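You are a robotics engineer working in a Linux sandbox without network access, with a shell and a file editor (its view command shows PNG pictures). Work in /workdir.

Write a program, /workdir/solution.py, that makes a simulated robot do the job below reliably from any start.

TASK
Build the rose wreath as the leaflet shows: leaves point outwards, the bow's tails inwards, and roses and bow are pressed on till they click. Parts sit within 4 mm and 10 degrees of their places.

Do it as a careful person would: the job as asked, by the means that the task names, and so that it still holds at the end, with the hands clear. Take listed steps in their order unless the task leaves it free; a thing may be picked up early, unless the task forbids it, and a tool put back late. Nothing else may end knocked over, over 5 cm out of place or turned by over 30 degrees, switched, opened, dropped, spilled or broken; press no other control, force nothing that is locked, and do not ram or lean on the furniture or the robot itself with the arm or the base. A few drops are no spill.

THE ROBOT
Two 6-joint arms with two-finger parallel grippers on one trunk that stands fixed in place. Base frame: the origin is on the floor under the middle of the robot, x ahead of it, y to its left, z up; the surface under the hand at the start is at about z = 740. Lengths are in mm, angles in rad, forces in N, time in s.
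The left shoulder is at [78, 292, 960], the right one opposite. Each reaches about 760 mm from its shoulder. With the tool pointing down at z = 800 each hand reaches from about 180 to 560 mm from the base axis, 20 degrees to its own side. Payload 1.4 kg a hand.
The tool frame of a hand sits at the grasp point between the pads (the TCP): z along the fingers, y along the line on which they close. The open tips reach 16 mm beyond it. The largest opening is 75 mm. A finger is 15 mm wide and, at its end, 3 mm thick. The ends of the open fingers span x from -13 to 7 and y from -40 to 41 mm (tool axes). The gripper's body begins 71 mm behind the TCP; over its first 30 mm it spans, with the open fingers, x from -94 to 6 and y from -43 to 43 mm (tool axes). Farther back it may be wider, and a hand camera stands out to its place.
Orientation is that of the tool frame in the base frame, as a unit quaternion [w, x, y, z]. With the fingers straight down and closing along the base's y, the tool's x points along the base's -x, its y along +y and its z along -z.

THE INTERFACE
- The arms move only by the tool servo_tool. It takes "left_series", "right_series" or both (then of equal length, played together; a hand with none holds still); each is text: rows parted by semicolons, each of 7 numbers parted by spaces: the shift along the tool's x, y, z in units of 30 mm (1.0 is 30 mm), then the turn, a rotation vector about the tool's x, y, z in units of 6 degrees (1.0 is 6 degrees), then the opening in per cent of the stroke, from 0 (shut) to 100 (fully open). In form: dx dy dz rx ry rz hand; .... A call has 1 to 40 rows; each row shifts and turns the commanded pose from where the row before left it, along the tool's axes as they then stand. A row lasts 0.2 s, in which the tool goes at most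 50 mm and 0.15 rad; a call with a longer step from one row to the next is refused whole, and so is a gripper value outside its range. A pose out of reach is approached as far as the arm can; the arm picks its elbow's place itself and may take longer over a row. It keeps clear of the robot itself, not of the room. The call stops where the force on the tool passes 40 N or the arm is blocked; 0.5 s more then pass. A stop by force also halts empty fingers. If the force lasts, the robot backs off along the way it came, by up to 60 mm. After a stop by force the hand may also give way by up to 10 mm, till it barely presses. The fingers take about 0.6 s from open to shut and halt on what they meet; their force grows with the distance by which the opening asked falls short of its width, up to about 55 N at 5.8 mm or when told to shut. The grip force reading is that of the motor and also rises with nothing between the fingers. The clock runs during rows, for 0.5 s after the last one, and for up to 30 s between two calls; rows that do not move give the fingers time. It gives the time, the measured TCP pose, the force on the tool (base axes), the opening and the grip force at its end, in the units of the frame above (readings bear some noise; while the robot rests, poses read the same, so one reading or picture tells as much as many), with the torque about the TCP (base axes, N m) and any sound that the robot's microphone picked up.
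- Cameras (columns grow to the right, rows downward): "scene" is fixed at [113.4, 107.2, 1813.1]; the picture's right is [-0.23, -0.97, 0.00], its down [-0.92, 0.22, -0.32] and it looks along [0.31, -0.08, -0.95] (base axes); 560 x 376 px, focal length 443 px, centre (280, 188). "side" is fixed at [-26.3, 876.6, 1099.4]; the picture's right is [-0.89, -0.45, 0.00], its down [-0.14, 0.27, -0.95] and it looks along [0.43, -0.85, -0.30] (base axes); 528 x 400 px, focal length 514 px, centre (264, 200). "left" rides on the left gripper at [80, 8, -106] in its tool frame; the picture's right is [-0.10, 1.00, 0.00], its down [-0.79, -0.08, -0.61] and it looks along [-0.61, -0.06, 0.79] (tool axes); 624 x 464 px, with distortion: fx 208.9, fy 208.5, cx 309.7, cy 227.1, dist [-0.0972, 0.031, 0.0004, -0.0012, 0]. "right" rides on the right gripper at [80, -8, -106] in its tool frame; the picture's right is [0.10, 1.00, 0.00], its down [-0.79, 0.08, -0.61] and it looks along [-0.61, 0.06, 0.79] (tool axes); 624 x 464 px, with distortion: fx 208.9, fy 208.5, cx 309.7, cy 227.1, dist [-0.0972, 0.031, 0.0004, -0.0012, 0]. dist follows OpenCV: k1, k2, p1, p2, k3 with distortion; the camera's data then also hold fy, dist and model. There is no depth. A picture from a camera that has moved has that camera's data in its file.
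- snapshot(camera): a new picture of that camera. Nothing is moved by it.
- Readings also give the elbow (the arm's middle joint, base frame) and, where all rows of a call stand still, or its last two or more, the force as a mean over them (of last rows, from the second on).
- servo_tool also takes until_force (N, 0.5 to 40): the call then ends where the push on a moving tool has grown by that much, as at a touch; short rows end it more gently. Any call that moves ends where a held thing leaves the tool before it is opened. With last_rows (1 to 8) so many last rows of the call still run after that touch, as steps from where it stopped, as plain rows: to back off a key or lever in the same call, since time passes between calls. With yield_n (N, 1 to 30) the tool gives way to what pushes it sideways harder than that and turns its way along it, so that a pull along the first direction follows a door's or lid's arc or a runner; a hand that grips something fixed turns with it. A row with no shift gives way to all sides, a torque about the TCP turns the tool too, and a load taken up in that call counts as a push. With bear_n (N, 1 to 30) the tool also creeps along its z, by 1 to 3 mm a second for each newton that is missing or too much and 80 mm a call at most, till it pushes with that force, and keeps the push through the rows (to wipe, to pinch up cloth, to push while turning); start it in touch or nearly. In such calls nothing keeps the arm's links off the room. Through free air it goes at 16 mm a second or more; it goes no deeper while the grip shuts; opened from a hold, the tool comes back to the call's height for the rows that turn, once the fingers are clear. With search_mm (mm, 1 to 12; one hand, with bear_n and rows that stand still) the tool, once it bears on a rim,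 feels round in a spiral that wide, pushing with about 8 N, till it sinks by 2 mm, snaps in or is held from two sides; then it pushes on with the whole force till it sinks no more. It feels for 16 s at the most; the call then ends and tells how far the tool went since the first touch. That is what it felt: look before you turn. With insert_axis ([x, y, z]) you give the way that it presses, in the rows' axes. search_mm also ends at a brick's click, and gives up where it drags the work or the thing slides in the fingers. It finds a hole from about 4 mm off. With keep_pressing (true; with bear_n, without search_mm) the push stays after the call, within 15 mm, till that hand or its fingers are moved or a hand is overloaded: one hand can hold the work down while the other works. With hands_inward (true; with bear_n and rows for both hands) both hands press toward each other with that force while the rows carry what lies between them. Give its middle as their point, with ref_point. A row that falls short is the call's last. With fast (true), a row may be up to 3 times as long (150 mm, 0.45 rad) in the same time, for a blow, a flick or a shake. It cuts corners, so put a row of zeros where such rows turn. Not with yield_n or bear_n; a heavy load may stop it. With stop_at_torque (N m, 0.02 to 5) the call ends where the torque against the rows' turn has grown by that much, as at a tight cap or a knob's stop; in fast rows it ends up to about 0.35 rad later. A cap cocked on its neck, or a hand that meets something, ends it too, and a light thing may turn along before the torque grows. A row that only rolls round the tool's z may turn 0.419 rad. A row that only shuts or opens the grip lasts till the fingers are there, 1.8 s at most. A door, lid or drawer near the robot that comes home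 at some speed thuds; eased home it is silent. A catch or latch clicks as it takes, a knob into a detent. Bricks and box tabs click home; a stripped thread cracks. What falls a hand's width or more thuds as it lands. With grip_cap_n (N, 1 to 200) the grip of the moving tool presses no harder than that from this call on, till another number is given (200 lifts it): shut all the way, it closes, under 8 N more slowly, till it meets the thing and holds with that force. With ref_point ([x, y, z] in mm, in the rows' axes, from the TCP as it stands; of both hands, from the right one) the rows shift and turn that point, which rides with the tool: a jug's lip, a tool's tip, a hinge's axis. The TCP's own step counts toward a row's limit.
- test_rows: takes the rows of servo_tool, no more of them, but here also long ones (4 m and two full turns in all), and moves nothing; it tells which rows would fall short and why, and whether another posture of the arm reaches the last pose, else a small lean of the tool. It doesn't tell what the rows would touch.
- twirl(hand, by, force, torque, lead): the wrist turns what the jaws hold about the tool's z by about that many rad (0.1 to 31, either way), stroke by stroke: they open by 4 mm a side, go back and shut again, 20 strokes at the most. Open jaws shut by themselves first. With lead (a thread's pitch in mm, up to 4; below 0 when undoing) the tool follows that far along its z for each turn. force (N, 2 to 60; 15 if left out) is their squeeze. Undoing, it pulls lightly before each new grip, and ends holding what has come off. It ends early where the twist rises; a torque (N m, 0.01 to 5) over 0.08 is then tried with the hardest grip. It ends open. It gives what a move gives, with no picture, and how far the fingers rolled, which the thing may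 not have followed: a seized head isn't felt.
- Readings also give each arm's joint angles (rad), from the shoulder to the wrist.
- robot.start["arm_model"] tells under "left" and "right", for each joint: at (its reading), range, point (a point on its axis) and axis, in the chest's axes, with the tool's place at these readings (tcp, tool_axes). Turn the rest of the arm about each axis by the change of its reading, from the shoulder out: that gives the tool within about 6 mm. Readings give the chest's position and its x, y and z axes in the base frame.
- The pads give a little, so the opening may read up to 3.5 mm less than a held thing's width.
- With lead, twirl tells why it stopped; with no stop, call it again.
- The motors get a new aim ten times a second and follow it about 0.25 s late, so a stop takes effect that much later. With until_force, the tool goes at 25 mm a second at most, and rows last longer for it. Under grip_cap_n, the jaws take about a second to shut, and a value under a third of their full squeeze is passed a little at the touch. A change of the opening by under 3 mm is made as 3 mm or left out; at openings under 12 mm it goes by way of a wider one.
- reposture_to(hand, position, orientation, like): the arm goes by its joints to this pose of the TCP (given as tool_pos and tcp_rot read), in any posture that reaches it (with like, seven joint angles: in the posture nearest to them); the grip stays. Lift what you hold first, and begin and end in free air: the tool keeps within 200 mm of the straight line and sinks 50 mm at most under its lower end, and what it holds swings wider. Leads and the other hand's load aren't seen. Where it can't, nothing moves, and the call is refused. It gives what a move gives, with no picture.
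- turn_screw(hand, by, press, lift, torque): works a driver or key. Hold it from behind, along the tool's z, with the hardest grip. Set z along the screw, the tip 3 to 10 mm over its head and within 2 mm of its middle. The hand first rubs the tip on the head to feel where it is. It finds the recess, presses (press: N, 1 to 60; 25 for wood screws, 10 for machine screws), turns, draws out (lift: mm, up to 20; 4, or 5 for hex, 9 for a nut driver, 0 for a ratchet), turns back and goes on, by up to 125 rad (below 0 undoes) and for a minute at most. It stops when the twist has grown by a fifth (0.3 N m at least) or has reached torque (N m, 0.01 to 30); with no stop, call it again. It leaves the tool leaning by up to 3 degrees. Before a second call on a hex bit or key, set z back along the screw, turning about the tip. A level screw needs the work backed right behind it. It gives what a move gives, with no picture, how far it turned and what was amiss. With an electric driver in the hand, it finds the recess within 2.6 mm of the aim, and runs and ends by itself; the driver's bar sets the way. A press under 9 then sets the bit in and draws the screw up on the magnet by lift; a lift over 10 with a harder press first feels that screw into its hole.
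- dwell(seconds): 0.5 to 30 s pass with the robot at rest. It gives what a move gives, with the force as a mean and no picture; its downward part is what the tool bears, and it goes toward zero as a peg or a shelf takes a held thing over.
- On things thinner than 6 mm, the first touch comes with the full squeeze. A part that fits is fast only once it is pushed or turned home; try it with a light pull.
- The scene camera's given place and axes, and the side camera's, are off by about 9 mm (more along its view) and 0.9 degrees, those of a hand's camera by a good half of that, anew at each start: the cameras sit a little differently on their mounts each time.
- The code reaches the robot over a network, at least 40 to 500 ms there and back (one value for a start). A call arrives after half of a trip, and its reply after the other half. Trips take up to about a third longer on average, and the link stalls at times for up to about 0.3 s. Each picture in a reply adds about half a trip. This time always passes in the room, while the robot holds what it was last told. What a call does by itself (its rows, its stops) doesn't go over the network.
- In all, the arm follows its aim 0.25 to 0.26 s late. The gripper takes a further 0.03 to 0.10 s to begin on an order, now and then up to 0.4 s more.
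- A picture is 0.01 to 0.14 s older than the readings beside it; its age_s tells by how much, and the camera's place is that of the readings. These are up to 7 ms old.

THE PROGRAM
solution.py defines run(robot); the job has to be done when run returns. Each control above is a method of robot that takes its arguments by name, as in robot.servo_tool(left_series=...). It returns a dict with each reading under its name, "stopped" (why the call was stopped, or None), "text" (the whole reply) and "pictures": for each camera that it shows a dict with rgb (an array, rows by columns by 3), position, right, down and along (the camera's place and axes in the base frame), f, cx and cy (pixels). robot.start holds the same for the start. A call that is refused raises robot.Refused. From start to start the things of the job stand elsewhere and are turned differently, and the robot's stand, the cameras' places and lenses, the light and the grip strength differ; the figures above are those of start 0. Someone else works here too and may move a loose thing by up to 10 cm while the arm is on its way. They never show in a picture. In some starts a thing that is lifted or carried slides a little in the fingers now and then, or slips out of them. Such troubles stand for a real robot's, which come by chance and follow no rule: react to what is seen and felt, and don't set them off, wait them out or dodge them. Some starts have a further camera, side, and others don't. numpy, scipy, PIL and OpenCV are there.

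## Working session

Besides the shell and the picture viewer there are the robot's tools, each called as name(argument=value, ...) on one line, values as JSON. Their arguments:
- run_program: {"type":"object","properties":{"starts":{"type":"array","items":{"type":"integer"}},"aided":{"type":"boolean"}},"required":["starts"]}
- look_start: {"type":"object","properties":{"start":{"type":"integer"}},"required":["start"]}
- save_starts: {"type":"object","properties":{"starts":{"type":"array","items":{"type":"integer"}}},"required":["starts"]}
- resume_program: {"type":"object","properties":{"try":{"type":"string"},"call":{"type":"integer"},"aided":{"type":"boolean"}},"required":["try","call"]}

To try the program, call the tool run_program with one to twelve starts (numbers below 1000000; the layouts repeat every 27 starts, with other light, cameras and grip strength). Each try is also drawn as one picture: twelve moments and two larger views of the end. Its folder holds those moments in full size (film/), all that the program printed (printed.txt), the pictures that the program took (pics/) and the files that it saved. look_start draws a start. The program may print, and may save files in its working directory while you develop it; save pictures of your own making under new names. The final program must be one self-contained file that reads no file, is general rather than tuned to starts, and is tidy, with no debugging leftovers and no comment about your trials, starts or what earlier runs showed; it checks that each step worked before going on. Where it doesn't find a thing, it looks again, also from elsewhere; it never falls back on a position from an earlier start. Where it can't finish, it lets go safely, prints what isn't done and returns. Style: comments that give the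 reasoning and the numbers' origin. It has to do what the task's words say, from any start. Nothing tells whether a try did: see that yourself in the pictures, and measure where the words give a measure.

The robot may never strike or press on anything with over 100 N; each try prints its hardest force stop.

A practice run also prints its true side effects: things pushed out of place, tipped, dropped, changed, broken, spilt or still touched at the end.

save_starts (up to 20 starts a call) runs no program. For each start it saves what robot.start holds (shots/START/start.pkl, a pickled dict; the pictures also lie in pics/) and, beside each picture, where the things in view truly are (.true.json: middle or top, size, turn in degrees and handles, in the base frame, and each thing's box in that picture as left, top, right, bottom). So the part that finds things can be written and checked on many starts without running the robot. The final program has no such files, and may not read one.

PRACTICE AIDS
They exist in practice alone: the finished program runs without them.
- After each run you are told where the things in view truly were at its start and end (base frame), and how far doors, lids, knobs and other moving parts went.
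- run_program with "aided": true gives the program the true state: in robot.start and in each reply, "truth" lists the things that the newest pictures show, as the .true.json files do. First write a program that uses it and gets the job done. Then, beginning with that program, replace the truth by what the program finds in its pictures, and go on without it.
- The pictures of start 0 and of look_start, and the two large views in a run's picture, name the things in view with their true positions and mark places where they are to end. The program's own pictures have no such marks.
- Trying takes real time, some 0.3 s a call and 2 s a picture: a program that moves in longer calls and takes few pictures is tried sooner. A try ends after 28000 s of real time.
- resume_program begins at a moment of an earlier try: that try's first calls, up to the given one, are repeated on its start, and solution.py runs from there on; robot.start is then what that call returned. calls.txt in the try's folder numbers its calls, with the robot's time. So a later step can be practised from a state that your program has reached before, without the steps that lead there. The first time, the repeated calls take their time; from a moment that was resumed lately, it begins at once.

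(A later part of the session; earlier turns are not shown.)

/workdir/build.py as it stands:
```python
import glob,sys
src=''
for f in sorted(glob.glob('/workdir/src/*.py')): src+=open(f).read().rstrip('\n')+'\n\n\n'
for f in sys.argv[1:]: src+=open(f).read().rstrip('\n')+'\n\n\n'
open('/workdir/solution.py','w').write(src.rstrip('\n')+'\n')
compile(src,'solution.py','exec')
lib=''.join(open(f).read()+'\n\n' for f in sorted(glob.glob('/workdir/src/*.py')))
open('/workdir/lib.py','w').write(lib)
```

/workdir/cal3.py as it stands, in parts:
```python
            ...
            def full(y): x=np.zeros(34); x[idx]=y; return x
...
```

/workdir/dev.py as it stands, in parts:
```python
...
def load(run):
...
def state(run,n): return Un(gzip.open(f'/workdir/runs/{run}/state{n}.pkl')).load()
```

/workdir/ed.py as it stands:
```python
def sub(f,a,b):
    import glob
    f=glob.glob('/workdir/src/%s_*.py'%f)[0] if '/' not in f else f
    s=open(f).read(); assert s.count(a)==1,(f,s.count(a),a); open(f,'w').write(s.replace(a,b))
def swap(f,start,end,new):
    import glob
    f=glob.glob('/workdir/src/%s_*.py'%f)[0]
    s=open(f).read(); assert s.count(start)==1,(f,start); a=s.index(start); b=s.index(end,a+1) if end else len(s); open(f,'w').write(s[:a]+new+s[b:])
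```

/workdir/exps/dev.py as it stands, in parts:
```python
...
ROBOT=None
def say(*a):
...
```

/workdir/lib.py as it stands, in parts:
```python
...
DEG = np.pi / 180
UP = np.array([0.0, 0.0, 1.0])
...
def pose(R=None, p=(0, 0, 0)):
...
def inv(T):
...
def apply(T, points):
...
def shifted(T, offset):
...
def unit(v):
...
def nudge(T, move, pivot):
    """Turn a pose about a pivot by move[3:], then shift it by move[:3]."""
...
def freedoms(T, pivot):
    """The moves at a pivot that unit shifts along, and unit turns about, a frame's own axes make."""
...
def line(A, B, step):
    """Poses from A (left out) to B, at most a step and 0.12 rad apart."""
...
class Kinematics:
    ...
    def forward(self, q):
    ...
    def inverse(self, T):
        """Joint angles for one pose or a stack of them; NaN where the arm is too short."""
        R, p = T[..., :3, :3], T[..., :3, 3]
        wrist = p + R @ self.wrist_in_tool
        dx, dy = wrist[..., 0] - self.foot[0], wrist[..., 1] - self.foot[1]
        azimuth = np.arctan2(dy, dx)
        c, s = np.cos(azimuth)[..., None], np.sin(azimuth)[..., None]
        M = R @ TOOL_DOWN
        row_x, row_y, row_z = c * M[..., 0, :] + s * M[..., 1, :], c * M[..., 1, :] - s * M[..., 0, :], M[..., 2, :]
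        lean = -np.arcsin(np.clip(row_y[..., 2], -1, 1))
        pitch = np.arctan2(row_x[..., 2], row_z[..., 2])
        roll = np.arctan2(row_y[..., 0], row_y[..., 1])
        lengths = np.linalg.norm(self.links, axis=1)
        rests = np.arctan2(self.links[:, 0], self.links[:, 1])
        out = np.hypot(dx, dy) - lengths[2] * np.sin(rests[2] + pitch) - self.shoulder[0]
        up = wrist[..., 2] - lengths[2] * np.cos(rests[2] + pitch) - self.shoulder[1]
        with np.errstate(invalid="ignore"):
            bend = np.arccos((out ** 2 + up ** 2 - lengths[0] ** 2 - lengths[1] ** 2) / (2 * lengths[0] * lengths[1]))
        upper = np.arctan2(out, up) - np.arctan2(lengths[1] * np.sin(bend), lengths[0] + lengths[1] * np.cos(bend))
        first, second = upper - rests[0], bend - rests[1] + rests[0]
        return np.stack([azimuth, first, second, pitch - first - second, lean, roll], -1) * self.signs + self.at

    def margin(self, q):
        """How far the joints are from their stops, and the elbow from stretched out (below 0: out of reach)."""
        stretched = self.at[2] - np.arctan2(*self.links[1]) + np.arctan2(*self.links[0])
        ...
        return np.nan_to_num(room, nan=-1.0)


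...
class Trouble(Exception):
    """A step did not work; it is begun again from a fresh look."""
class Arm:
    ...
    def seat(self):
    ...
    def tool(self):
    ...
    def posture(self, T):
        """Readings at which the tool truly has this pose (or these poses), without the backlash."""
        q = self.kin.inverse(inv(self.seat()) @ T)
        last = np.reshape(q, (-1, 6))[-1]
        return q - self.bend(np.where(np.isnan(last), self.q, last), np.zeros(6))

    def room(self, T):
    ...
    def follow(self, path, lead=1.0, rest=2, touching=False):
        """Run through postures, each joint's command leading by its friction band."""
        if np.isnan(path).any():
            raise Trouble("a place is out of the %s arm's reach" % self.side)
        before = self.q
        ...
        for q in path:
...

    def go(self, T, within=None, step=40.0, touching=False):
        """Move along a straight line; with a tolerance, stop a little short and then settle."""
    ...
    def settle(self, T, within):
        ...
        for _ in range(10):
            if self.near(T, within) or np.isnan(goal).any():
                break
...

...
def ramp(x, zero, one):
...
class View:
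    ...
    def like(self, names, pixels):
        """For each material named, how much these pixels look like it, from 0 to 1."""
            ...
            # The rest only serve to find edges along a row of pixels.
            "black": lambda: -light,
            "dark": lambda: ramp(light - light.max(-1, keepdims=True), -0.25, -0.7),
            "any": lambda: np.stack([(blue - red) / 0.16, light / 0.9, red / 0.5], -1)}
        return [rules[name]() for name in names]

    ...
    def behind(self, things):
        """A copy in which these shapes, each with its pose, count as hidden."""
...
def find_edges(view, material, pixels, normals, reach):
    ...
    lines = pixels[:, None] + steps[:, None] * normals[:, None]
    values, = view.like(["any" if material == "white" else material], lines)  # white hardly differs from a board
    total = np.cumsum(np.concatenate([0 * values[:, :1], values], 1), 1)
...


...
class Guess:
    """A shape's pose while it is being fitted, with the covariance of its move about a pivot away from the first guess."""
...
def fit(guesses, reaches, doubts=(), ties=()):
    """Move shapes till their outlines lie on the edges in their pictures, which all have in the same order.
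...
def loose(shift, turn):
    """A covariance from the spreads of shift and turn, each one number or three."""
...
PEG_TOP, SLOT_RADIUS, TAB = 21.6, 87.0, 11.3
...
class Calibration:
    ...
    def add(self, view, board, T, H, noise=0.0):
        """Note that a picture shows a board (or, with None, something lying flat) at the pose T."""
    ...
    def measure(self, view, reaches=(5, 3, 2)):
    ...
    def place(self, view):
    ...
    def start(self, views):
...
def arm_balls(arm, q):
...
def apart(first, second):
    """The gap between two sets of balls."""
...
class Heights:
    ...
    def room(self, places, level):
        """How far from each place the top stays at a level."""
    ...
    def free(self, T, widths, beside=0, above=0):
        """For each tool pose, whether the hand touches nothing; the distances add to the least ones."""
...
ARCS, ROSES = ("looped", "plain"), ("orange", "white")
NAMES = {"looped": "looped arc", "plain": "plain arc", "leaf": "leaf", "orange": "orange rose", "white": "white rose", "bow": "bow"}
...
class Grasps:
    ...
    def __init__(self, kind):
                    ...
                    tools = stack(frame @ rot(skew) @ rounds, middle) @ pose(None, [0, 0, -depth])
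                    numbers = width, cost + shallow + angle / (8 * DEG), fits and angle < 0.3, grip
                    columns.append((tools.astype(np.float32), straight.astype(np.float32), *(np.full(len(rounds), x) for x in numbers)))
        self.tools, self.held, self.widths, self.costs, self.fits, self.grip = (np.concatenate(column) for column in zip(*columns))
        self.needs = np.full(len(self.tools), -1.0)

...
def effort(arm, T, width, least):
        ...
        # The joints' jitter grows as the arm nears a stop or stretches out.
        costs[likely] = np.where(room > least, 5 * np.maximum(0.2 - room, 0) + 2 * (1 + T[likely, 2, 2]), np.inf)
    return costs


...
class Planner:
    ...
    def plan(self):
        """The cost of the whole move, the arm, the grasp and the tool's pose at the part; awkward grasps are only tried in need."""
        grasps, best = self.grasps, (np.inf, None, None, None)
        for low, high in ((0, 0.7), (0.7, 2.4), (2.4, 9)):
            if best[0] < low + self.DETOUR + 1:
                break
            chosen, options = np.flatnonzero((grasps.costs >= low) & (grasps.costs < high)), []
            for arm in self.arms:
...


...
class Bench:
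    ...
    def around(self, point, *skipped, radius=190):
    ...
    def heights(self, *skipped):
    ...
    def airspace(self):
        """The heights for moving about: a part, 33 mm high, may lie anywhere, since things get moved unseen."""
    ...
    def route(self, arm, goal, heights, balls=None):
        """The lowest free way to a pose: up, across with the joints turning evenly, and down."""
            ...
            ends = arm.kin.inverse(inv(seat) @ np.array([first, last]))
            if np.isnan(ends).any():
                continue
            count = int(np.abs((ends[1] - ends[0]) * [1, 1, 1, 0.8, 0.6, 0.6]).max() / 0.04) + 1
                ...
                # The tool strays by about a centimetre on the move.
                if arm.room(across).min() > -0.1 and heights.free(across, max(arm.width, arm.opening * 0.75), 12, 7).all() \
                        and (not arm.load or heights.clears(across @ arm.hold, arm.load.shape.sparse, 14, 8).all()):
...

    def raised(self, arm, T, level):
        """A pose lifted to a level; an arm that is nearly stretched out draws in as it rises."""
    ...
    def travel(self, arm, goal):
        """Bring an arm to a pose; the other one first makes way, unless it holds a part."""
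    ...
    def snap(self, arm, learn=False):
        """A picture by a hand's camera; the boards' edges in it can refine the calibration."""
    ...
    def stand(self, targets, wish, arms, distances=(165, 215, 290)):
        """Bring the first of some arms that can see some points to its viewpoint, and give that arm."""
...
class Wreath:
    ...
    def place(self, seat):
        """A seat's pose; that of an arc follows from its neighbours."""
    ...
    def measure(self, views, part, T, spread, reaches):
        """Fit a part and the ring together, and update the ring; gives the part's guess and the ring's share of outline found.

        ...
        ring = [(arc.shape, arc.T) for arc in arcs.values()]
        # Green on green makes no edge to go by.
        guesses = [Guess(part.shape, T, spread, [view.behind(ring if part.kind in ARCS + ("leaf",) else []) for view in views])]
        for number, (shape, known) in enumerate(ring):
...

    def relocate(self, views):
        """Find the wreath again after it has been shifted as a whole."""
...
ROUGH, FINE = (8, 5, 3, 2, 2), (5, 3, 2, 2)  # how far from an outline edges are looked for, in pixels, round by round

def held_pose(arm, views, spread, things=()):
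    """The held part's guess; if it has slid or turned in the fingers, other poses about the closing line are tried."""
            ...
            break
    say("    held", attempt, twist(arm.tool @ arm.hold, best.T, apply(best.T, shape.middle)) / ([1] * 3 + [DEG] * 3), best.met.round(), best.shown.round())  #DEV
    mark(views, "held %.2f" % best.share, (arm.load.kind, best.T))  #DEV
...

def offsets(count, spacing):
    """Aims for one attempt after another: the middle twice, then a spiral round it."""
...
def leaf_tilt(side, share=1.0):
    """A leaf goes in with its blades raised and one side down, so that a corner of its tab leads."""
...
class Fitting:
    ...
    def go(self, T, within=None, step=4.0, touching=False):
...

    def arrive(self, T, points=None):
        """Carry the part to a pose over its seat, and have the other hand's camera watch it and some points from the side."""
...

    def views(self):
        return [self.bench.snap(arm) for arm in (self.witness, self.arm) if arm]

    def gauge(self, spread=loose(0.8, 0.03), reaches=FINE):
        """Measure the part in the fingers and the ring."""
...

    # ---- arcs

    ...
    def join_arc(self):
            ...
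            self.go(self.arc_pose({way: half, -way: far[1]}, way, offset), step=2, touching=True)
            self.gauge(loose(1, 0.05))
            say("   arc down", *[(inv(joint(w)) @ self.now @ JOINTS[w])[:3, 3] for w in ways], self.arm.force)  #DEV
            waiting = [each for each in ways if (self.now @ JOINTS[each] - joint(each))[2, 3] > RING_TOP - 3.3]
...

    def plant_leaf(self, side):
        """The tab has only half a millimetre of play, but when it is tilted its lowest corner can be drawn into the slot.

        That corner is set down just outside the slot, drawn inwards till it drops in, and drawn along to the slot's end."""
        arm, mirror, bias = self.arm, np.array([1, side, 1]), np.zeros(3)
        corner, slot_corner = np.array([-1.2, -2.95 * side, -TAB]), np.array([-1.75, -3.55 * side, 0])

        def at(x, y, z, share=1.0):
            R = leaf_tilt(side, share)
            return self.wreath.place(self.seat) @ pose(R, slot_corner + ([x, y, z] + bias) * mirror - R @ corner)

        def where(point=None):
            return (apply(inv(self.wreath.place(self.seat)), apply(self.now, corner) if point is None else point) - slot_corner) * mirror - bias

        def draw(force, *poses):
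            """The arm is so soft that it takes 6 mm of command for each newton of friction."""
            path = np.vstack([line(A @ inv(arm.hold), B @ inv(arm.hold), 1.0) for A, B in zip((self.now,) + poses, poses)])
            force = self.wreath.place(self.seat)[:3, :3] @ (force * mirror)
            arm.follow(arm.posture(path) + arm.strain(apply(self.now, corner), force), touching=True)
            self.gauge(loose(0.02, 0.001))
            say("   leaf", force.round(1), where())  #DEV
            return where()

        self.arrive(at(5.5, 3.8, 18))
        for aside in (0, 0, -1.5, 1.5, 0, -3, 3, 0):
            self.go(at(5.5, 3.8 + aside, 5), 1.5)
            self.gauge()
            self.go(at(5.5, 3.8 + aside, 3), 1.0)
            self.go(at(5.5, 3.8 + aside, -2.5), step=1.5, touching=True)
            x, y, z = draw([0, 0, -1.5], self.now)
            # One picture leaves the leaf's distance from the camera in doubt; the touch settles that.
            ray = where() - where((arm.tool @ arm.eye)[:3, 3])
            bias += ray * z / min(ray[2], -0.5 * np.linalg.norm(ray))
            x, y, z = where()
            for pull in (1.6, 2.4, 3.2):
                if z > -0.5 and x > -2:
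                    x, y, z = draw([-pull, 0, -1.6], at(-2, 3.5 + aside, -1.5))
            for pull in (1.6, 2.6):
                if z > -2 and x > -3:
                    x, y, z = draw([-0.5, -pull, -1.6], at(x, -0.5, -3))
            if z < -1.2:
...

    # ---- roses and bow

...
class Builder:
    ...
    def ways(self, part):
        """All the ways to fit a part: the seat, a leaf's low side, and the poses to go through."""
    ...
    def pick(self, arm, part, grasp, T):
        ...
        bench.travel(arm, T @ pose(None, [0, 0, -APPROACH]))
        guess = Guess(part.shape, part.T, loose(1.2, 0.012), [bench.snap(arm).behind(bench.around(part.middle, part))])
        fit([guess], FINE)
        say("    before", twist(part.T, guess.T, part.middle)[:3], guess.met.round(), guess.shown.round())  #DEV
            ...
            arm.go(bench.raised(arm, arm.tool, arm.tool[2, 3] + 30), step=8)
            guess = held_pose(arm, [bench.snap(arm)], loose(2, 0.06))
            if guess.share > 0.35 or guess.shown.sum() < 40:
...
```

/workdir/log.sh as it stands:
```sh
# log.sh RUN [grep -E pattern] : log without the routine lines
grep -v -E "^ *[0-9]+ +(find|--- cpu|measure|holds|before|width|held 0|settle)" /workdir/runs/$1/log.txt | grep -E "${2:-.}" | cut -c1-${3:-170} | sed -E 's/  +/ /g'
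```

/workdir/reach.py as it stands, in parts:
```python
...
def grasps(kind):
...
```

```bash
cd /workdir && ./log.sh 041_start0 "RIG|Trace|Error|SETB" 300
```

```text
 540 RIG ways [inf inf inf inf 0.1 inf 0.5 0.1 inf inf]
 561 RIG 1 -1 0 20 (-0.6, -0.6, -2.5) out 0.8 3.7 | 1.2 4.4 -1.0 | 0.5 2.9 -0.4
 578 RIG 1 -1 1 20 (-0.6, -0.6, -2.5) IN 0.9 4.1 | 2.3 1.6 -3.4 | 1.3 -2.7 -7.7
 598 RIG 1 -1 2 20 (-0.6, -0.6, -2.5) IN 4.0 5.7 | 5.4 6.4 -0.6 | 3.8 2.8 -3.1
 620 RIG 1 -1 3 20 (-0.6, -0.6, -2.5) IN 4.2 4.0 | 5.9 3.3 -0.3 | 3.6 1.7 -3.2
 643 RIG 1 -1 4 20 (-0.6, -0.6, -2.5) IN 3.5 4.9 | 3.8 3.5 -3.9 | 2.5 -1.9 -9.1
 663 RIG 1 -1 0 28 (-0.4, -0.4, -2.5) out 1.4 3.3 | -0.4 6.6 -0.7 | -2.1 5.2 -1.3
 676 RIG 1 -1 1 28 (-0.4, -0.4, -2.5) IN 1.6 4.0 | 4.1 2.9 -3.5 | 2.2 -3.1 -9.3
 684 SETBACK the wreath has moved
 684 RIG ways [inf inf inf inf 0.1 inf 0.3 0.1 inf inf]
 706 RIG 1 -1 0 20 (-0.6, -0.6, -2.5) out 0.2 4.0 | -2.0 3.9 2.1 | -3.6 3.5 0.6
 727 RIG 1 -1 1 20 (-0.6, -0.6, -2.5) IN 2.0 4.5 | -0.9 3.8 -2.6 | -2.7 2.5 -3.4
 741 RIG 1 -1 2 20 (-0.6, -0.6, -2.5) IN 2.0 4.2 | 1.7 4.6 -2.7 | -0.3 3.0 -3.9
 756 RIG 1 -1 3 20 (-0.6, -0.6, -2.5) IN 3.2 3.3 | 2.7 2.9 -2.7 | 0.6 1.7 -4.2
 771 RIG 1 -1 4 20 (-0.6, -0.6, -2.5) IN 4.2 4.0 | 3.9 4.6 -3.1 | 1.6 2.7 -4.3
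 783 RIG 1 -1 0 28 (-0.4, -0.4, -2.5) IN 0.0 3.8 | -0.3 4.6 -2.0 | -3.7 0.9 -4.6
 796 RIG 1 -1 1 28 (-0.4, -0.4, -2.5) IN 1.1 3.8 | 1.1 4.3 -2.2 | -2.5 0.9 -5.2
 806 RIG 1 -1 2 28 (-0.4, -0.4, -2.5) IN 2.4 3.9 | 2.2 4.0 -2.5 | -1.5 0.5 -5.2
 822 RIG 1 -1 3 28 (-0.4, -0.4, -2.5) IN 3.3 3.9 | 3.2 5.1 -2.6 | -0.5 1.8 -5.6
 844 RIG 1 -1 4 28 (-0.4, -0.4, -2.5) IN 4.6 3.3 | 4.4 4.4 -2.7 | 0.6 2.0 -5.6
 867 RIG 2 -1 0 20 (-0.6, -0.6, -2.5) IN -0.5 4.2 | -5.3 1.7 -3.7 | -6.7 -1.0 -6.0
 880 RIG 2 -1 1 20 (-0.6, -0.6, -2.5) IN 1.2 4.1 | -2.1 1.8 -4.1 | -4.4 -1.5 -6.2
 902 RIG 2 -1 2 20 (-0.6, -0.6, -2.5) IN 2.2 4.1 | -2.6 1.6 -3.9 | -4.3 -1.9 -6.5
 918 RIG 2 -1 3 20 (-0.6, -0.6, -2.5) IN 3.1 3.7 | -2.8 1.2 -4.5 | -3.5 -1.9 -6.2
 935 RIG 2 -1 4 20 (-0.6, -0.6, -2.5) IN 4.4 3.7 | 0.1 -0.0 -4.1 | -1.8 -2.6 -6.5
 965 RIG 2 -1 0 28 (-0.4, -0.4, -2.5) IN -2.6 1.4 | -5.2 -0.7 -3.8 | -6.2 -4.2 -4.1
 995 RIG 2 -1 1 28 (-0.4, -0.4, -2.5) out 14.8 12.1 | 11.5 9.8 -2.8 | 8.7 3.1 -2.5
1025 RIG 2 -1 2 28 (-0.4, -0.4, -2.5) out 15.2 11.1 | 13.0 8.8 -2.8 | 10.4 3.0 -2.2
1055 RIG 2 -1 3 28 (-0.4, -0.4, -2.5) out 11.7 9.0 | 9.4 5.9 -3.0 | 7.9 1.5 -1.2
1085 RIG 2 -1 4 28 (-0.4, -0.4, -2.5) out 8.4 7.0 | 7.4 2.8 -2.4 | 4.4 0.3 -1.2
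1117 RIG 2 1 0 20 (-0.6, -0.6, -2.5) IN -0.0 2.7 | -1.3 1.2 -3.9 | -3.4 -3.6 -6.1
1130 RIG 2 1 1 20 (-0.6, -0.6, -2.5) IN 0.7 3.5 | 2.6 -0.4 -3.9 | 0.2 -4.9 -5.9
1147 RIG 2 1 2 20 (-0.6, -0.6, -2.5) IN 1.5 3.2 | 2.7 1.8 -3.9 | 0.5 -3.6 -5.7
1165 RIG 2 1 3 20 (-0.6, -0.6, -2.5) IN 3.9 3.2 | 1.5 2.6 -3.8 | -1.0 -2.2 -5.9
1180 RIG 2 1 4 20 (-0.6, -0.6, -2.5) IN 4.1 4.1 | 4.3 2.5 -3.9 | 1.8 -1.7 -5.8
1192 RIG 2 1 0 28 (-0.4, -0.4, -2.5) IN 0.5 3.8 | 0.8 3.0 -2.8 | -2.1 -2.3 -6.2
1206 RIG 2 1 1 28 (-0.4, -0.4, -2.5) IN 0.7 3.4 | -0.8 2.9 -3.0 | -3.0 -2.3 -6.1
1218 RIG 2 1 2 28 (-0.4, -0.4, -2.5) IN 2.6 4.2 | 2.6 3.4 -3.1 | -0.9 -3.2 -6.0
1233 RIG 2 1 3 28 (-0.4, -0.4, -2.5) IN 3.0 4.2 | 3.6 2.9 -3.0 | -0.6 -4.0 -6.0
1249 RIG 2 1 4 28 (-0.4, -0.4, -2.5) IN 4.5 3.7 | 5.5 2.7 -3.0 | 2.4 -2.7 -6.1
```

```bash
cd /workdir && export OMP_NUM_THREADS=1 && grep -E "measure|held" runs/041_start0/log.txt | awk '$1<800' | sed -E 's/  +/ /g' | sed -E 's/(ring [0-9.]+).*/\1/' | head -42; python3 seen.py 041_start0 100 561,578,598,620,663,676,684,706,727,880,995,1130 4
```

```text
 544 measure [-0.4 0.1 0.5 0.3 -0. -0.6] [65.] [68.] ring 0.69
 550 measure [-0. 0. 0.1 -0. 0. -0.1] [63.] [66.] ring 0.74
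 559 measure [ 0. 0. 0. -0. 0. -0.] [68.] [70.] ring 0.74
 561 measure [-0. 0. -0. -0. -0. -0.] [56.] [60.] ring 0.85
 567 measure [-0. 0. 0. -0.1 0. -0. ] [68.] [71.] ring 0.70
 576 measure [ 0. 0. 0. -0. 0. -0.] [71.] [75.] ring 0.76
 578 measure [-0. 0. -0. -0. -0. 0.] [59.] [62.] ring 0.77
 583 measure [-0. 0. 0.1 -0.1 0. 0. ] [68.] [71.] ring 0.46
 596 measure [ 0. 0. 0. -0. 0. -0.] [76.] [79.] ring 0.55
 598 measure [-0. 0. -0. -0. -0. 0.] [68.] [73.] ring 0.49
 604 measure [ 0. 0. 0. -0.2 0. -0. ] [77.] [79.] ring 0.55
 618 measure [ 0. 0. 0. -0. 0. -0.] [81.] [83.] ring 0.53
 620 measure [-0. 0. -0. -0. -0. 0.] [70.] [75.] ring 0.41
 628 measure [-0. 0. 0. -0.1 0. -0.1] [73.] [75.] ring 0.46
 641 measure [ 0. -0. 0. 0. 0. -0.] [79.] [83.] ring 0.69
 643 measure [-0. 0. -0. -0. -0. 0.] [71.] [75.] ring 0.83
 648 measure [-0. -0. 0. -0. 0. 0.1] [69.] [75.] ring 0.59
 661 measure [-0. 0. -0. -0. -0. -0.] [61.] [67.] ring 0.67
 663 measure [-0. 0. -0. -0. -0. 0.] [49.] [53.] ring 0.85
 666 measure [-0. 0. 0. -0.2 -0. 0. ] [72.] [79.] ring 0.58
 674 measure [ 0. -0. 0. -0. 0. -0.] [72.] [79.] ring 0.71
 676 measure [-0. 0. -0. -0. -0. 0.] [67.] [71.] ring 0.70
 684 measure [ 0. 0. -0. -0.2 0. 0. ] [73.] [79.] ring 0.16
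 684 measure [ 0. -0. -0. -0.2 0. 0. ] [79.] [85.] ring 0.49
 688 measure [ 0. 0.1 0.1 -0.2 0.2 0. ] [62.] [67.] ring 0.46
 691 measure [ 0. -0. -0. -0.1 0.1 0. ] [66.] [71.] ring 0.52
 704 measure [ 0. 0. -0. -0. 0. -0.] [60.] [62.] ring 0.57
 706 measure [ 0. 0. -0. -0. 0. 0.] [36.] [44.] ring 0.54
 712 measure [ 0.1 0. -0. -0.2 0.1 -0. ] [67.] [71.] ring 0.56
 725 measure [ 0. 0. -0. -0. 0. -0.] [67.] [73.] ring 0.65
 727 measure [ 0. 0. -0. -0. 0. 0.] [57.] [65.] ring 0.73
 732 measure [ 0. -0. -0. -0.1 0. -0.1] [70.] [75.] ring 0.54
 739 measure [ 0. 0. -0. -0. 0. -0.] [66.] [73.] ring 0.62
 741 measure [-0. 0. -0. -0. 0. 0.] [66.] [73.] ring 0.79
 744 measure [ 0. -0. -0. -0.1 0. -0. ] [74.] [79.] ring 0.55
 754 measure [ 0. 0. -0. -0. 0. -0.] [73.] [79.] ring 0.61
 756 measure [-0. 0. -0. -0. 0. 0.] [69.] [75.] ring 0.79
 760 measure [ 0. -0. -0. -0.2 0.1 0.1] [71.] [79.] ring 0.56
 769 measure [ 0. -0. -0. -0. 0. -0.] [73.] [81.] ring 0.60
 771 measure [ 0. 0. -0. -0. 0. 0.] [73.] [79.] ring 0.83
 775 measure [ 0. -0. -0.1 -0.1 0. -0. ] [63.] [73.] ring 0.55
 781 measure [ 0. 0. -0. -0. 0. -0.] [63.] [73.] ring 0.50
```

View /workdir/tmp/seen.png

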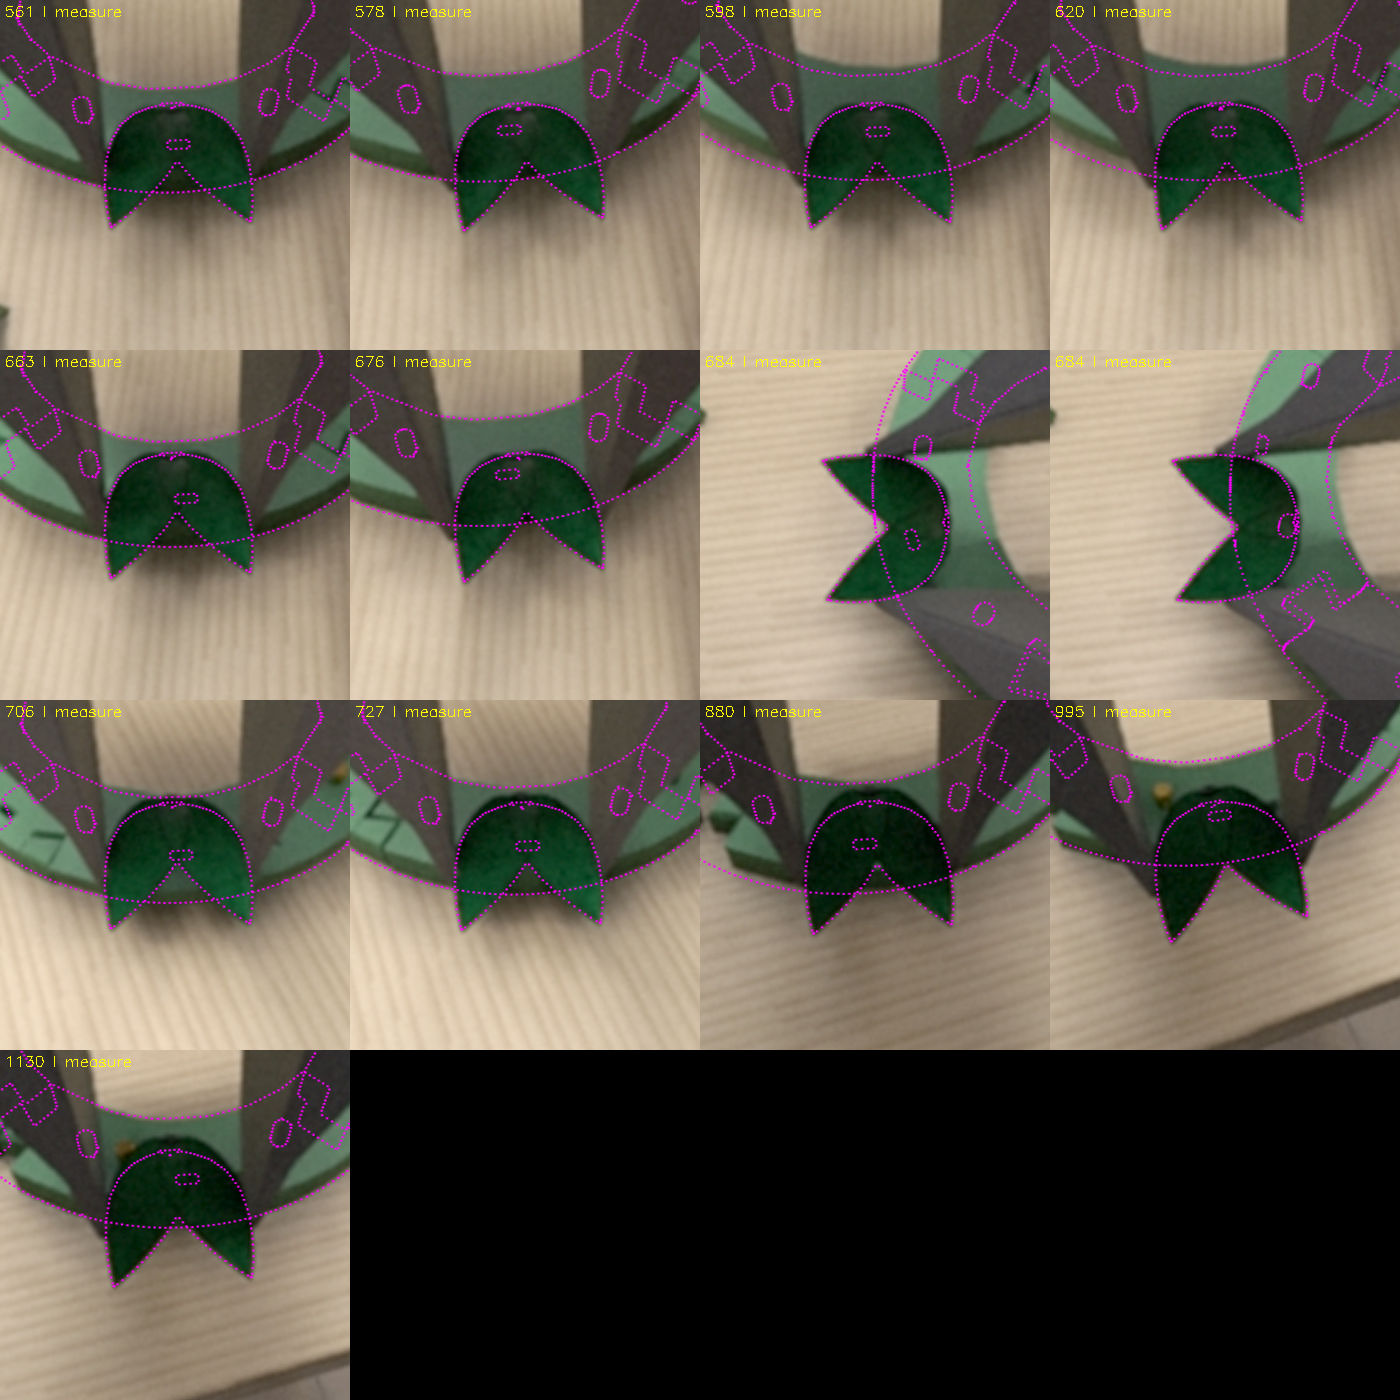

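```bash
cd /workdir && export OMP_NUM_THREADS=1
python3 - <<'E'
from ed import *
sub('c','''            "black": lambda: -light,
''','''            "black": lambda: -light,
            "greens": lambda: rules["green"]() * (1 + ramp(red, -0.7, -1.15)),  # a leaf's is deeper than an arc's
''')
sub('c','''    values, = view.like(["any" if material == "white" else material], lines)  # white hardly differs from a board''','''    values, = view.like([{"white": "any", "green": "greens"}.get(material, material)], lines)  # white hardly differs from a board''')
sub('i','''view.behind(ring if part.kind in ARCS + ("leaf",) else [])''','''view.behind(ring if part.kind in ARCS else [])''')
sub('i','# Green on green makes no edge to go by.','# One arc on another makes no edge to go by.')
swap('j','    def plant_leaf(self, side):','    # ---- roses and bow','''    def plant_leaf(self, side):
        """The tab has only half a millimetre of play.  Tilted, its lowest corner finds the slot from 1.5 mm off,
        slides down into the slot's own corner and sinks by 3 mm; only then is it raised upright."""
        arm, mirror, top = self.arm, np.array([1, side, 1]), 0.0
        corner, slot_corner = np.array([-1.2, -2.95 * side, -TAB]), np.array([-1.75, -3.55 * side, 0])

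        def at(x, y, z, share=1.0):
            R = leaf_tilt(side, share)
            return self.wreath.place(self.seat) @ pose(R, slot_corner + mirror * [x, y, z] - R @ corner)

        def where():
            return (apply(inv(self.wreath.place(self.seat)) @ self.now, corner) - slot_corner) * mirror

        def push(force, *poses):
            """More than some 4 N would turn the leaf in the fingers; more than 1 N sideways would drag it out again."""
            path = np.vstack([line(A @ inv(arm.hold), B @ inv(arm.hold), 0.8) for A, B in zip((self.now,) + poses, poses)])
            strain = arm.strain(apply(self.now, corner), self.wreath.place(self.seat)[:3, :3] @ (mirror * force))
            arm.follow(arm.posture(path) + np.outer(ramp(np.arange(len(path)), 3, len(path) - 1), strain), touching=True)
            self.gauge(1.0, ROUGH)
            say("   leaf", force, where())  #DEV
            return where()

        self.arrive(at(2, 3.6, 18), self.wreath.place(self.seat)[:3, 3] + 4 * UP)
        for x, y, _ in offsets(10, 0.8) + [1.9, 3.6, 0]:
            self.go(at(x, y, 4.5), 1.2)
            self.gauge()
            self.go(at(x, y, 2.5), 0.7)
            say("   leaf over", where())  #DEV
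            x, y, z = push([-0.45, -0.45, -1.8], at(x, y, -1.5), at(x - 0.9, y - 2.5, -3.2))
            if z < top - 1.3:
                x, y, z = push([-0.2, -0.2, -1.2], *(at(x - 0.25 * k, y - 0.25 * k, z - 0.7 * k, 1 - k / 3) for k in (1, 2, 3)))
            for _ in range(3):
                if -9.8 < z < -4:
                    x, y, z = push([0, 0, -1], at(x, y, -TAB - 1, 0))
            if z < -4:
                return
            top = np.clip(z, top, 2)  # where the arc's top is felt to be
            self.go(shifted(self.now, (5 - z) * UP))
        raise Trouble("the leaf does not go into its slot")

''')
swap('j','    def arrive(self, T, points=None):','    def views(self):','''    def arrive(self, T, points):
        """Carry the part to a pose over its seat, and have the other hand's camera watch it and some points from the side."""
        bench, other = self.bench, self.bench.other(self.arm)
        bench.travel(self.arm, T @ inv(self.arm.hold))
        points = np.vstack([points, np.add(points, 22 * UP)])
        own = unit((self.arm.tool @ self.arm.eye)[:3, 3] - points.mean(0))
        with contextlib.suppress(Trouble):  # one camera will do if it must
            self.witness = bench.stand(points, lambda ways: 2.5 * (ways @ own) ** 2 + 2.5 * np.abs(ways[:, 2] - 0.55), [other], (215, 265, 320, 390))
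        say("   witness", *(np.round(x, 1) for x in (bench.last if self.witness else [])), "own", own)  #DEV
        self.gauge(2.0, ROUGH)

''')
swap('j','    def gauge(self','    # ---- arcs','''    def gauge(self, doubt=0.7, reaches=FINE):
        """Measure the part in the fingers, where it may have slid by so many mm, and the ring."""
        arm, views = self.arm, self.views()
        guess, ring = self.wreath.measure(views, self.part, self.now, slip(arm, doubt), reaches)
        if ring < 0.4:
            self.wreath.relocate([view.behind([(self.part.shape, self.now)]) for view in views])
            self.wreath.measure(views, self.part, self.now, slip(arm, doubt), ROUGH)
            raise Trouble("the wreath has moved")
        if guess.share < 0.5:
            guess, _ = self.wreath.measure(views, self.part, held_pose(arm, guess.views).T, slip(arm, 2), ROUGH)
        if guess.share < 0.3:
            raise Trouble("the %s is not seen in the fingers" % NAMES[self.part.kind])
        arm.hold = inv(arm.tool) @ guess.T

''')
swap('j','def held_pose(','    say("    held"','''def slip(arm, size):
    """The covariance of a held part's move: it mostly slides between the pads, or turns about the line on which they close."""
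    M = freedoms(arm.tool @ pose(None, [0, 0, 8]), apply(arm.tool @ arm.hold, arm.load.shape.middle))
    return M @ loose([size, size / 2, size], np.array([0.03, 0.06, 0.03]) * size) @ M.T


def held_pose(arm, views):
    """The held part's guess; if it is not where it was in the fingers, other poses are tried."""
    shape, spread, best = arm.load.shape, slip(arm, 2), None
    for attempt, move in enumerate(np.random.default_rng().multivariate_normal(np.zeros(6), 5 * spread, 30)):
        T = arm.tool @ arm.hold
        guess = Guess(shape, nudge(T, move * (attempt > 0), apply(T, shape.middle)), spread, views)
        fit([guess], ROUGH)
        best = max(best or guess, guess, key=lambda each: each.share * each.met.sum())
        if attempt in (0, 10, 20) and best.share > 0.6:
            break
''')
sub('j','self.gauge(loose(1, 0.05))\n            say("   arc down"','self.gauge(1.0, ROUGH)\n            say("   arc down"')
sub('k','held_pose(arm, [bench.snap(arm)], loose(2, 0.06))','held_pose(arm, [bench.snap(arm)])')
E
cat > exps/x.py <<'E'
RESUME=('037_start0',540)
STOP=lambda b:ROBOT.n>1100
E
python3 build.py exps/dev.py exps/x.py;  grep -E "^ *6[7-9][0-9] " runs/039_start0/log.txt | cut -c1-200 | grep -v cpu | head;  python3 seen.py 039_start0 110 675-690 4
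```

```text
 675 FETCH leaf [ 466.  -159.8  758.4] tilt 3
 683   plan 3.7 left grip 0 cost 1.8 lean 30 room -0.03 at [ 467.2 -156.1  756.9]
 689     before [-0.5 -3.4  0.5] [70.] [195.]
 698 Traceback (most recent call last):
```

View /workdir/tmp/seen.png

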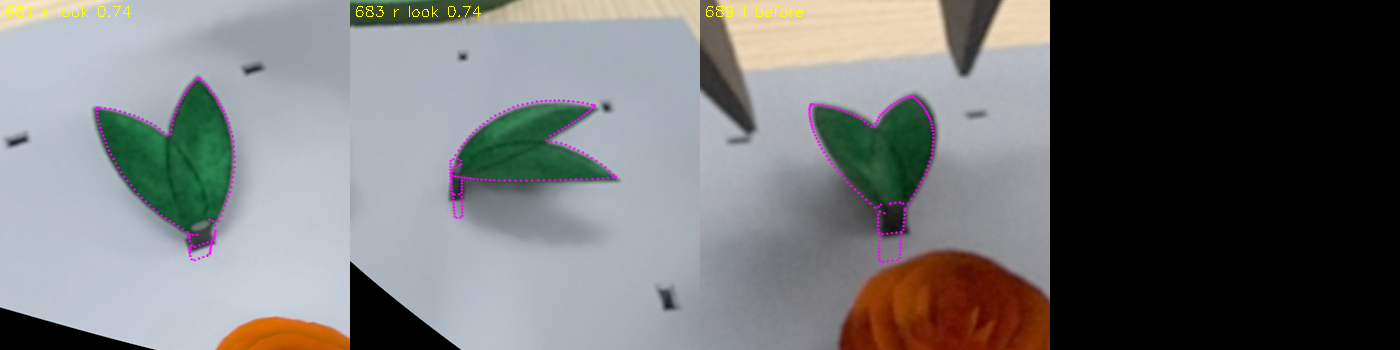

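```bash
cd /workdir && export OMP_NUM_THREADS=1 && python3 - <<'E'
from ed import *
sub('a','''"""Joint angles for one pose or a stack of them; NaN where the arm is too short."""''','''"""Joint angles for one pose or a stack of them; where it is too short, the arm is stretched out."""''')
sub('a','''        with np.errstate(invalid="ignore"):
            bend = np.arccos((out ** 2 + up ** 2 - lengths[0] ** 2 - lengths[1] ** 2) / (2 * lengths[0] * lengths[1]))''','''        bend = np.arccos(np.clip((out ** 2 + up ** 2 - lengths[0] ** 2 - lengths[1] ** 2) / (2 * lengths[0] * lengths[1]), -1, 1))''')
swap('a','''        """How far the joints are from''',None,'''        """How far the joints are from their stops, and the elbow from 0.3 rad short of stretched out."""
        stretched = self.at[2] - np.arctan2(*self.links[1]) + np.arctan2(*self.links[0])
        return np.minimum(np.minimum(q - self.low, self.high - q).min(-1), (q[..., 2] - stretched - 0.3) / 2)

    def reaches(self, q):
        return self.margin(q).min() > -0.11
''')
sub('b','''        last = np.reshape(q, (-1, 6))[-1]
        return q - self.bend(np.where(np.isnan(last), self.q, last), np.zeros(6))''','''        return q - self.bend(np.reshape(q, (-1, 6))[-1], np.zeros(6))''')
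sub('b','if np.isnan(path).any():','if not self.kin.reaches(path[-1]):')
sub('b','or np.isnan(goal).any():','or not self.kin.reaches(goal):')
sub('h','''            if np.isnan(ends).any():
                continue''','''            if not arm.kin.reaches(ends[1]):
                continue''')
sub('h','if arm.room(across).min() > -0.1 and','if arm.room(across).min() > min(-0.1, arm.room(start) - 0.01) and')
sub('h','''                    if not any(np.isnan(leg).any() for leg in legs) and \\
                            (not balls or all(apart(arm_balls(arm, q), balls) > least for leg in legs for q in leg)):''','''                    if not balls or all(apart(arm_balls(arm, q), balls) > least for leg in legs for q in leg):''')
sub('g','5 * np.maximum(0.2 - room, 0) + 2','5 * np.maximum(0.2 - room, 0) + 15 * np.maximum(0.06 - room, 0) + 2')
sub('g','angle / (8 * DEG)','angle / (6 * DEG)')
sub('g','''        self.needs = np.full(len(self.tools), -1.0)''','''        self.needs, self.skewed = np.full(len(self.tools), -1.0), (self.tools != self.held).any((1, 2))''')
sub('g','''            chosen, options = np.flatnonzero((grasps.costs >= low) & (grasps.costs < high)), []''','''            chosen, options = np.flatnonzero((grasps.costs >= low) & (grasps.costs < high) & ~(grasps.skewed & slotted)), []''')
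sub('g','''        grasps, best = self.grasps, (np.inf, None, None, None)
        for low''','''        grasps, best = self.grasps, (np.inf, None, None, None)
        slotted = self.part.kind == "leaf" and self.part.T[2, 2] > 0.98
        for low''')
sub('k','''loose(1.2, 0.012), [bench.snap(arm).behind(bench.around(part.middle, part))])
        fit([guess], FINE)''','''loose(1.5, 0.015), [bench.snap(arm).behind(bench.around(part.middle, part))])
        fit([guess], ROUGH)''')
E
grep -n "isnan\|nan" src/*.py; python3 build.py exps/dev.py exps/x.py
```

```text
(no output)
```

resume_program(try="037_start0", call=540, aided=true)

```text
start 0: the program ran to its end; ended at 1043 s after 46 calls; force stops 0; side effects: wreath sprig4 is still touched; picture: runs/042_start0/film.png
truly, at the start (base frame, mm): looped wreath arc middle [584.0, 93.0, 751.0], turned -84.0 degrees; plain wreath arc middle [593.0, 306.0, 757.0], turned -77.0 degrees; plain wreath arc middle [460.0, 399.0, 765.0], turned -90.0 degrees; plain wreath arc middle [370.0, 463.0, 765.0], turned -108.0 degrees; leaf sprig middle [457.0, 239.0, 742.0], turned 67.0 degrees; leaf sprig middle [477.0, -160.0, 759.0], turned 0.0 degrees; leaf sprig middle [280.0, -104.0, 749.0], turned 7.0 degrees; leaf sprig middle [616.0, -58.0, 742.0], turned 74.0 degrees; leaf sprig middle [603.0, -300.0, 742.0], turned -58.0 degrees; wreath rose middle [343.0, 71.0, 756.0], turned -41.0 degrees; wreath rose middle [365.0, -329.0, 756.0], turned 51.0 degrees; wreath rose middle [402.0, -160.0, 770.0], turned -90.0 degrees; wreath rose middle [354.0, -253.0, 770.0], turned -13.0 degrees; wreath rose middle [266.0, -32.0, 756.0], turned 49.0 degrees; wreath rose middle [267.0, -286.0, 756.0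], turned 55.0 degrees; satin bow middle [298.0, 231.0, 754.0], turned -148.0 degrees
truly, at the end (base frame, mm): looped wreath arc middle [486.0, 78.0, 751.0], turned -89.0 degrees; plain wreath arc middle [331.0, 84.0, 751.0], turned 90.0 degrees; plain wreath arc middle [399.0, 11.0, 751.0], turned 178.0 degrees; plain wreath arc middle [401.0, 151.0, 751.0], turned -2.0 degrees; leaf sprig middle [457.0, 239.0, 742.0], turned 67.0 degrees; leaf sprig middle [477.0, -160.0, 759.0], turned 0.0 degrees; leaf sprig middle [280.0, -104.0, 749.0], turned 7.0 degrees; leaf sprig middle [616.0, -58.0, 742.0], turned 74.0 degrees; leaf sprig middle [292.0, 83.0, 759.0], turned -179.0 degrees; wreath rose middle [370.0, 341.0, 770.0], turned 11.0 degrees; wreath rose middle [365.0, -329.0, 756.0], turned 51.0 degrees; wreath rose middle [402.0, -160.0, 770.0], turned -90.0 degrees; wreath rose middle [354.0, -253.0, 770.0], turned -13.0 degrees; wreath rose middle [266.0, -32.0, 756.0], turned 49.0 degrees; wreath rose middle [267.0, -286.0, 756.0], turned 55.0 degrees; satin bow middle [298.0, 231.0, 754.0], turned -148.0 degrees
solution.py:389: RuntimeWarning: divide by zero encountered in divide
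  return np.clip((x - zero) / (one - zero), 0, 1)
solution.py:389: RuntimeWarning: invalid value encountered in divide
  return np.clip((x - zero) / (one - zero), 0, 1)
Setback: a place is out of the left arm's reach
Setback: no free way for the right arm
Setback: no free way for the right arm
Setback: no free way for the right arm
Setback: no free way for the right arm
Setback: no free way for the right arm
Setback: no free way for the right arm
Setback: no free way for the right arm
```

```bash
cd /workdir && ./log.sh 042_start0 . 160
```

```text
 540 BRING 0.1 seat (2, 1) [276.6 75.6 781.6] lean 2 room 0.74
 546 witness 1.4 0.0 265.0 [ 0.1 -0.9 0.5] own [-0.3 0.3 0.9]
 561 leaf over [1.6 3.4 2.6]
 564 leaf [-0.45, -0.45, -1.8] [-1.3 2.1 0.1]
 577 leaf over [1.2 3.6 2.5]
 580 leaf [-0.45, -0.45, -1.8] [ 1.5 0.6 -2.2]
 583 leaf [-0.2, -0.2, -1.2] [ 1.1 -1.4 -5. ]
 586 leaf [0, 0, -1] [ 1.4 -0.3 -9.3]
 586 SETBACK a place is out of the left arm's reach
 586 BRING 5.5 seat None [440. 355.8 773.4] lean 36 room 0.70
 586 SETBACK no free way for the right arm
 586 BRING 5.5 seat None [440. 355.8 773.4] lean 36 room 0.70
 586 SETBACK no free way for the right arm
 586 BRING 5.5 seat None [440. 355.8 773.4] lean 36 room 0.70
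 586 SETBACK no free way for the right arm
 586 BRING 5.5 seat None [440. 355.8 773.4] lean 36 room 0.70
 586 SETBACK no free way for the right arm
 586 BRING 5.5 seat None [440. 355.8 773.4] lean 36 room 0.70
 586 SETBACK no free way for the right arm
 586 BRING 5.5 seat None [440. 355.8 773.4] lean 36 room 0.70
 586 SETBACK no free way for the right arm
 586 BRING 5.5 seat None [440. 355.8 773.4] lean 36 room 0.70
 586 SETBACK no free way for the right arm
```

```bash
cd /workdir && export OMP_NUM_THREADS=1 && cat > tmp/i2.py <<'E'
from seen import *
b=state('042_start0',586); B=b.bench; L,R=B.arms
balls=arm_balls(L,L.q); print(R.tool[:3,3],R.q,R.room(R.tool),apart(arm_balls(R,R.q),balls))
print(B.route(R,R.parking,B.airspace()) is None)
legs=B.route(R,R.parking,B.airspace())
if legs: print([[round(apart(arm_balls(R,q),balls)) for q in leg] for leg in legs])
E
python3 tmp/i2.py
```

```text
[ 374.28 -205.13  833.38] [-0.03  0.47  2.    0.66  0.7  -1.01] 0.6627629004781875 170.32568045016347
True
```

```bash
cd /workdir && export OMP_NUM_THREADS=1 && cat >> tmp/i2.py <<'E'
arm=R; heights=B.airspace(); start,seat,goal=arm.tool,arm.seat(),arm.parking
low, high = sorted((start[2, 3], goal[2, 3]))
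print(start.round(2))
for level in (low, high, *(high + rise for rise in (12, 25, 40, 60, 90, 130, 190))):
    first, last = (B.raised(arm, T, level) for T in (start, goal))
    ends = arm.kin.inverse(inv(seat) @ np.array([first, last]))
    swept = np.array([seat @ arm.kin.forward(q) for q in np.linspace(*ends, 21)])
    print(level,arm.kin.margin(ends),arm.room(swept).min(),heights.free(swept,75,12,7).astype(int))
im=np.clip((heights.top-740),0,255).astype(np.uint8)[::-1,::-1]; cv2.imwrite('tmp/a.png',im)
E
python3 tmp/i2.py
```

```text
[ 374.28 -205.13  833.38] [-0.03  0.47  2.    0.66  0.7  -1.01] 0.6627629004781875 170.32568045016347
True
[[  -0.55   -0.83    0.01  374.28]
 [  -0.51    0.35    0.79 -205.13]
 [  -0.66    0.43   -0.62  833.38]
 [   0.      0.      0.      1.  ]]
833.3837814173534 [0.63 0.4 ] 0.43996502033835694 [1 1 1 1 1 1 1 1 1 1 1 1 1 1 1 0 0 0 0 0 0]
930.0 [0.48 0.4 ] 0.43996502033835694 [1 1 1 1 1 1 1 1 1 1 1 1 1 1 1 1 0 0 0 0 0]
942.0 [0.43 0.35] 0.3927482834816933 [1 1 1 1 1 1 1 1 1 1 1 1 1 1 1 1 0 0 0 0 0]
955.0 [0.38 0.3 ] 0.3415933476433719 [1 1 1 1 1 1 1 1 1 1 1 1 1 1 1 1 0 0 0 0 0]
970.0 [0.32 0.24] 0.2824501850859691 [1 1 1 1 1 1 1 1 1 1 1 1 1 1 1 1 0 0 0 0 0]
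990.0 [0.25 0.16] 0.20310355363271415 [1 1 1 1 1 1 1 1 1 1 1 1 1 1 1 1 0 0 0 0 0]
1020.0 [0.13 0.04] 0.08188204771730612 [1 1 1 1 1 1 1 1 1 1 1 1 1 1 1 1 0 0 0 1 1]
1060.0 [-0.04 -0.12] -0.07374968524833792 [1 1 1 1 1 1 1 1 1 1 1 1 1 1 1 1 1 1 1 1 1]
1120.0 [-0.33 -0.39] -0.34263286372325386 [1 1 1 1 1 1 1 1 1 1 1 1 1 1 1 1 1 1 1 1 1]
```

```bash
cd /workdir && export OMP_NUM_THREADS=1 && cat > tmp/i3.py <<'E'
from seen import *
ims=[]
for run,n in (('042_start0',586),('036_start1',371),('036_start2',463)):
    b=state(run,n); h=b.bench.heights()
    im=cv2.applyColorMap(np.clip((h.top-740)*0.8+20*h.table,0,255).astype(np.uint8)[::-1,::-1].copy(),cv2.COLORMAP_JET); ims.append(cv2.resize(im,None,fx=.56,fy=.56))
p=cv2.imread('start0/pics/000_scene.png'); 
top=np.hstack(ims); bot=np.zeros((376,top.shape[1],3),np.uint8); bot[:,:560]=cv2.imread(sorted(glob.glob('runs/036_start0/pics/*scene.png'))[1])
s=cv2.imread('start0/pics/000_side.png')[:376]; bot[:,560:560+528]=s
cv2.imwrite('tmp/a.png',np.vstack([top,bot]))
E
python3 tmp/i3.py
```

```text
(no output)
```

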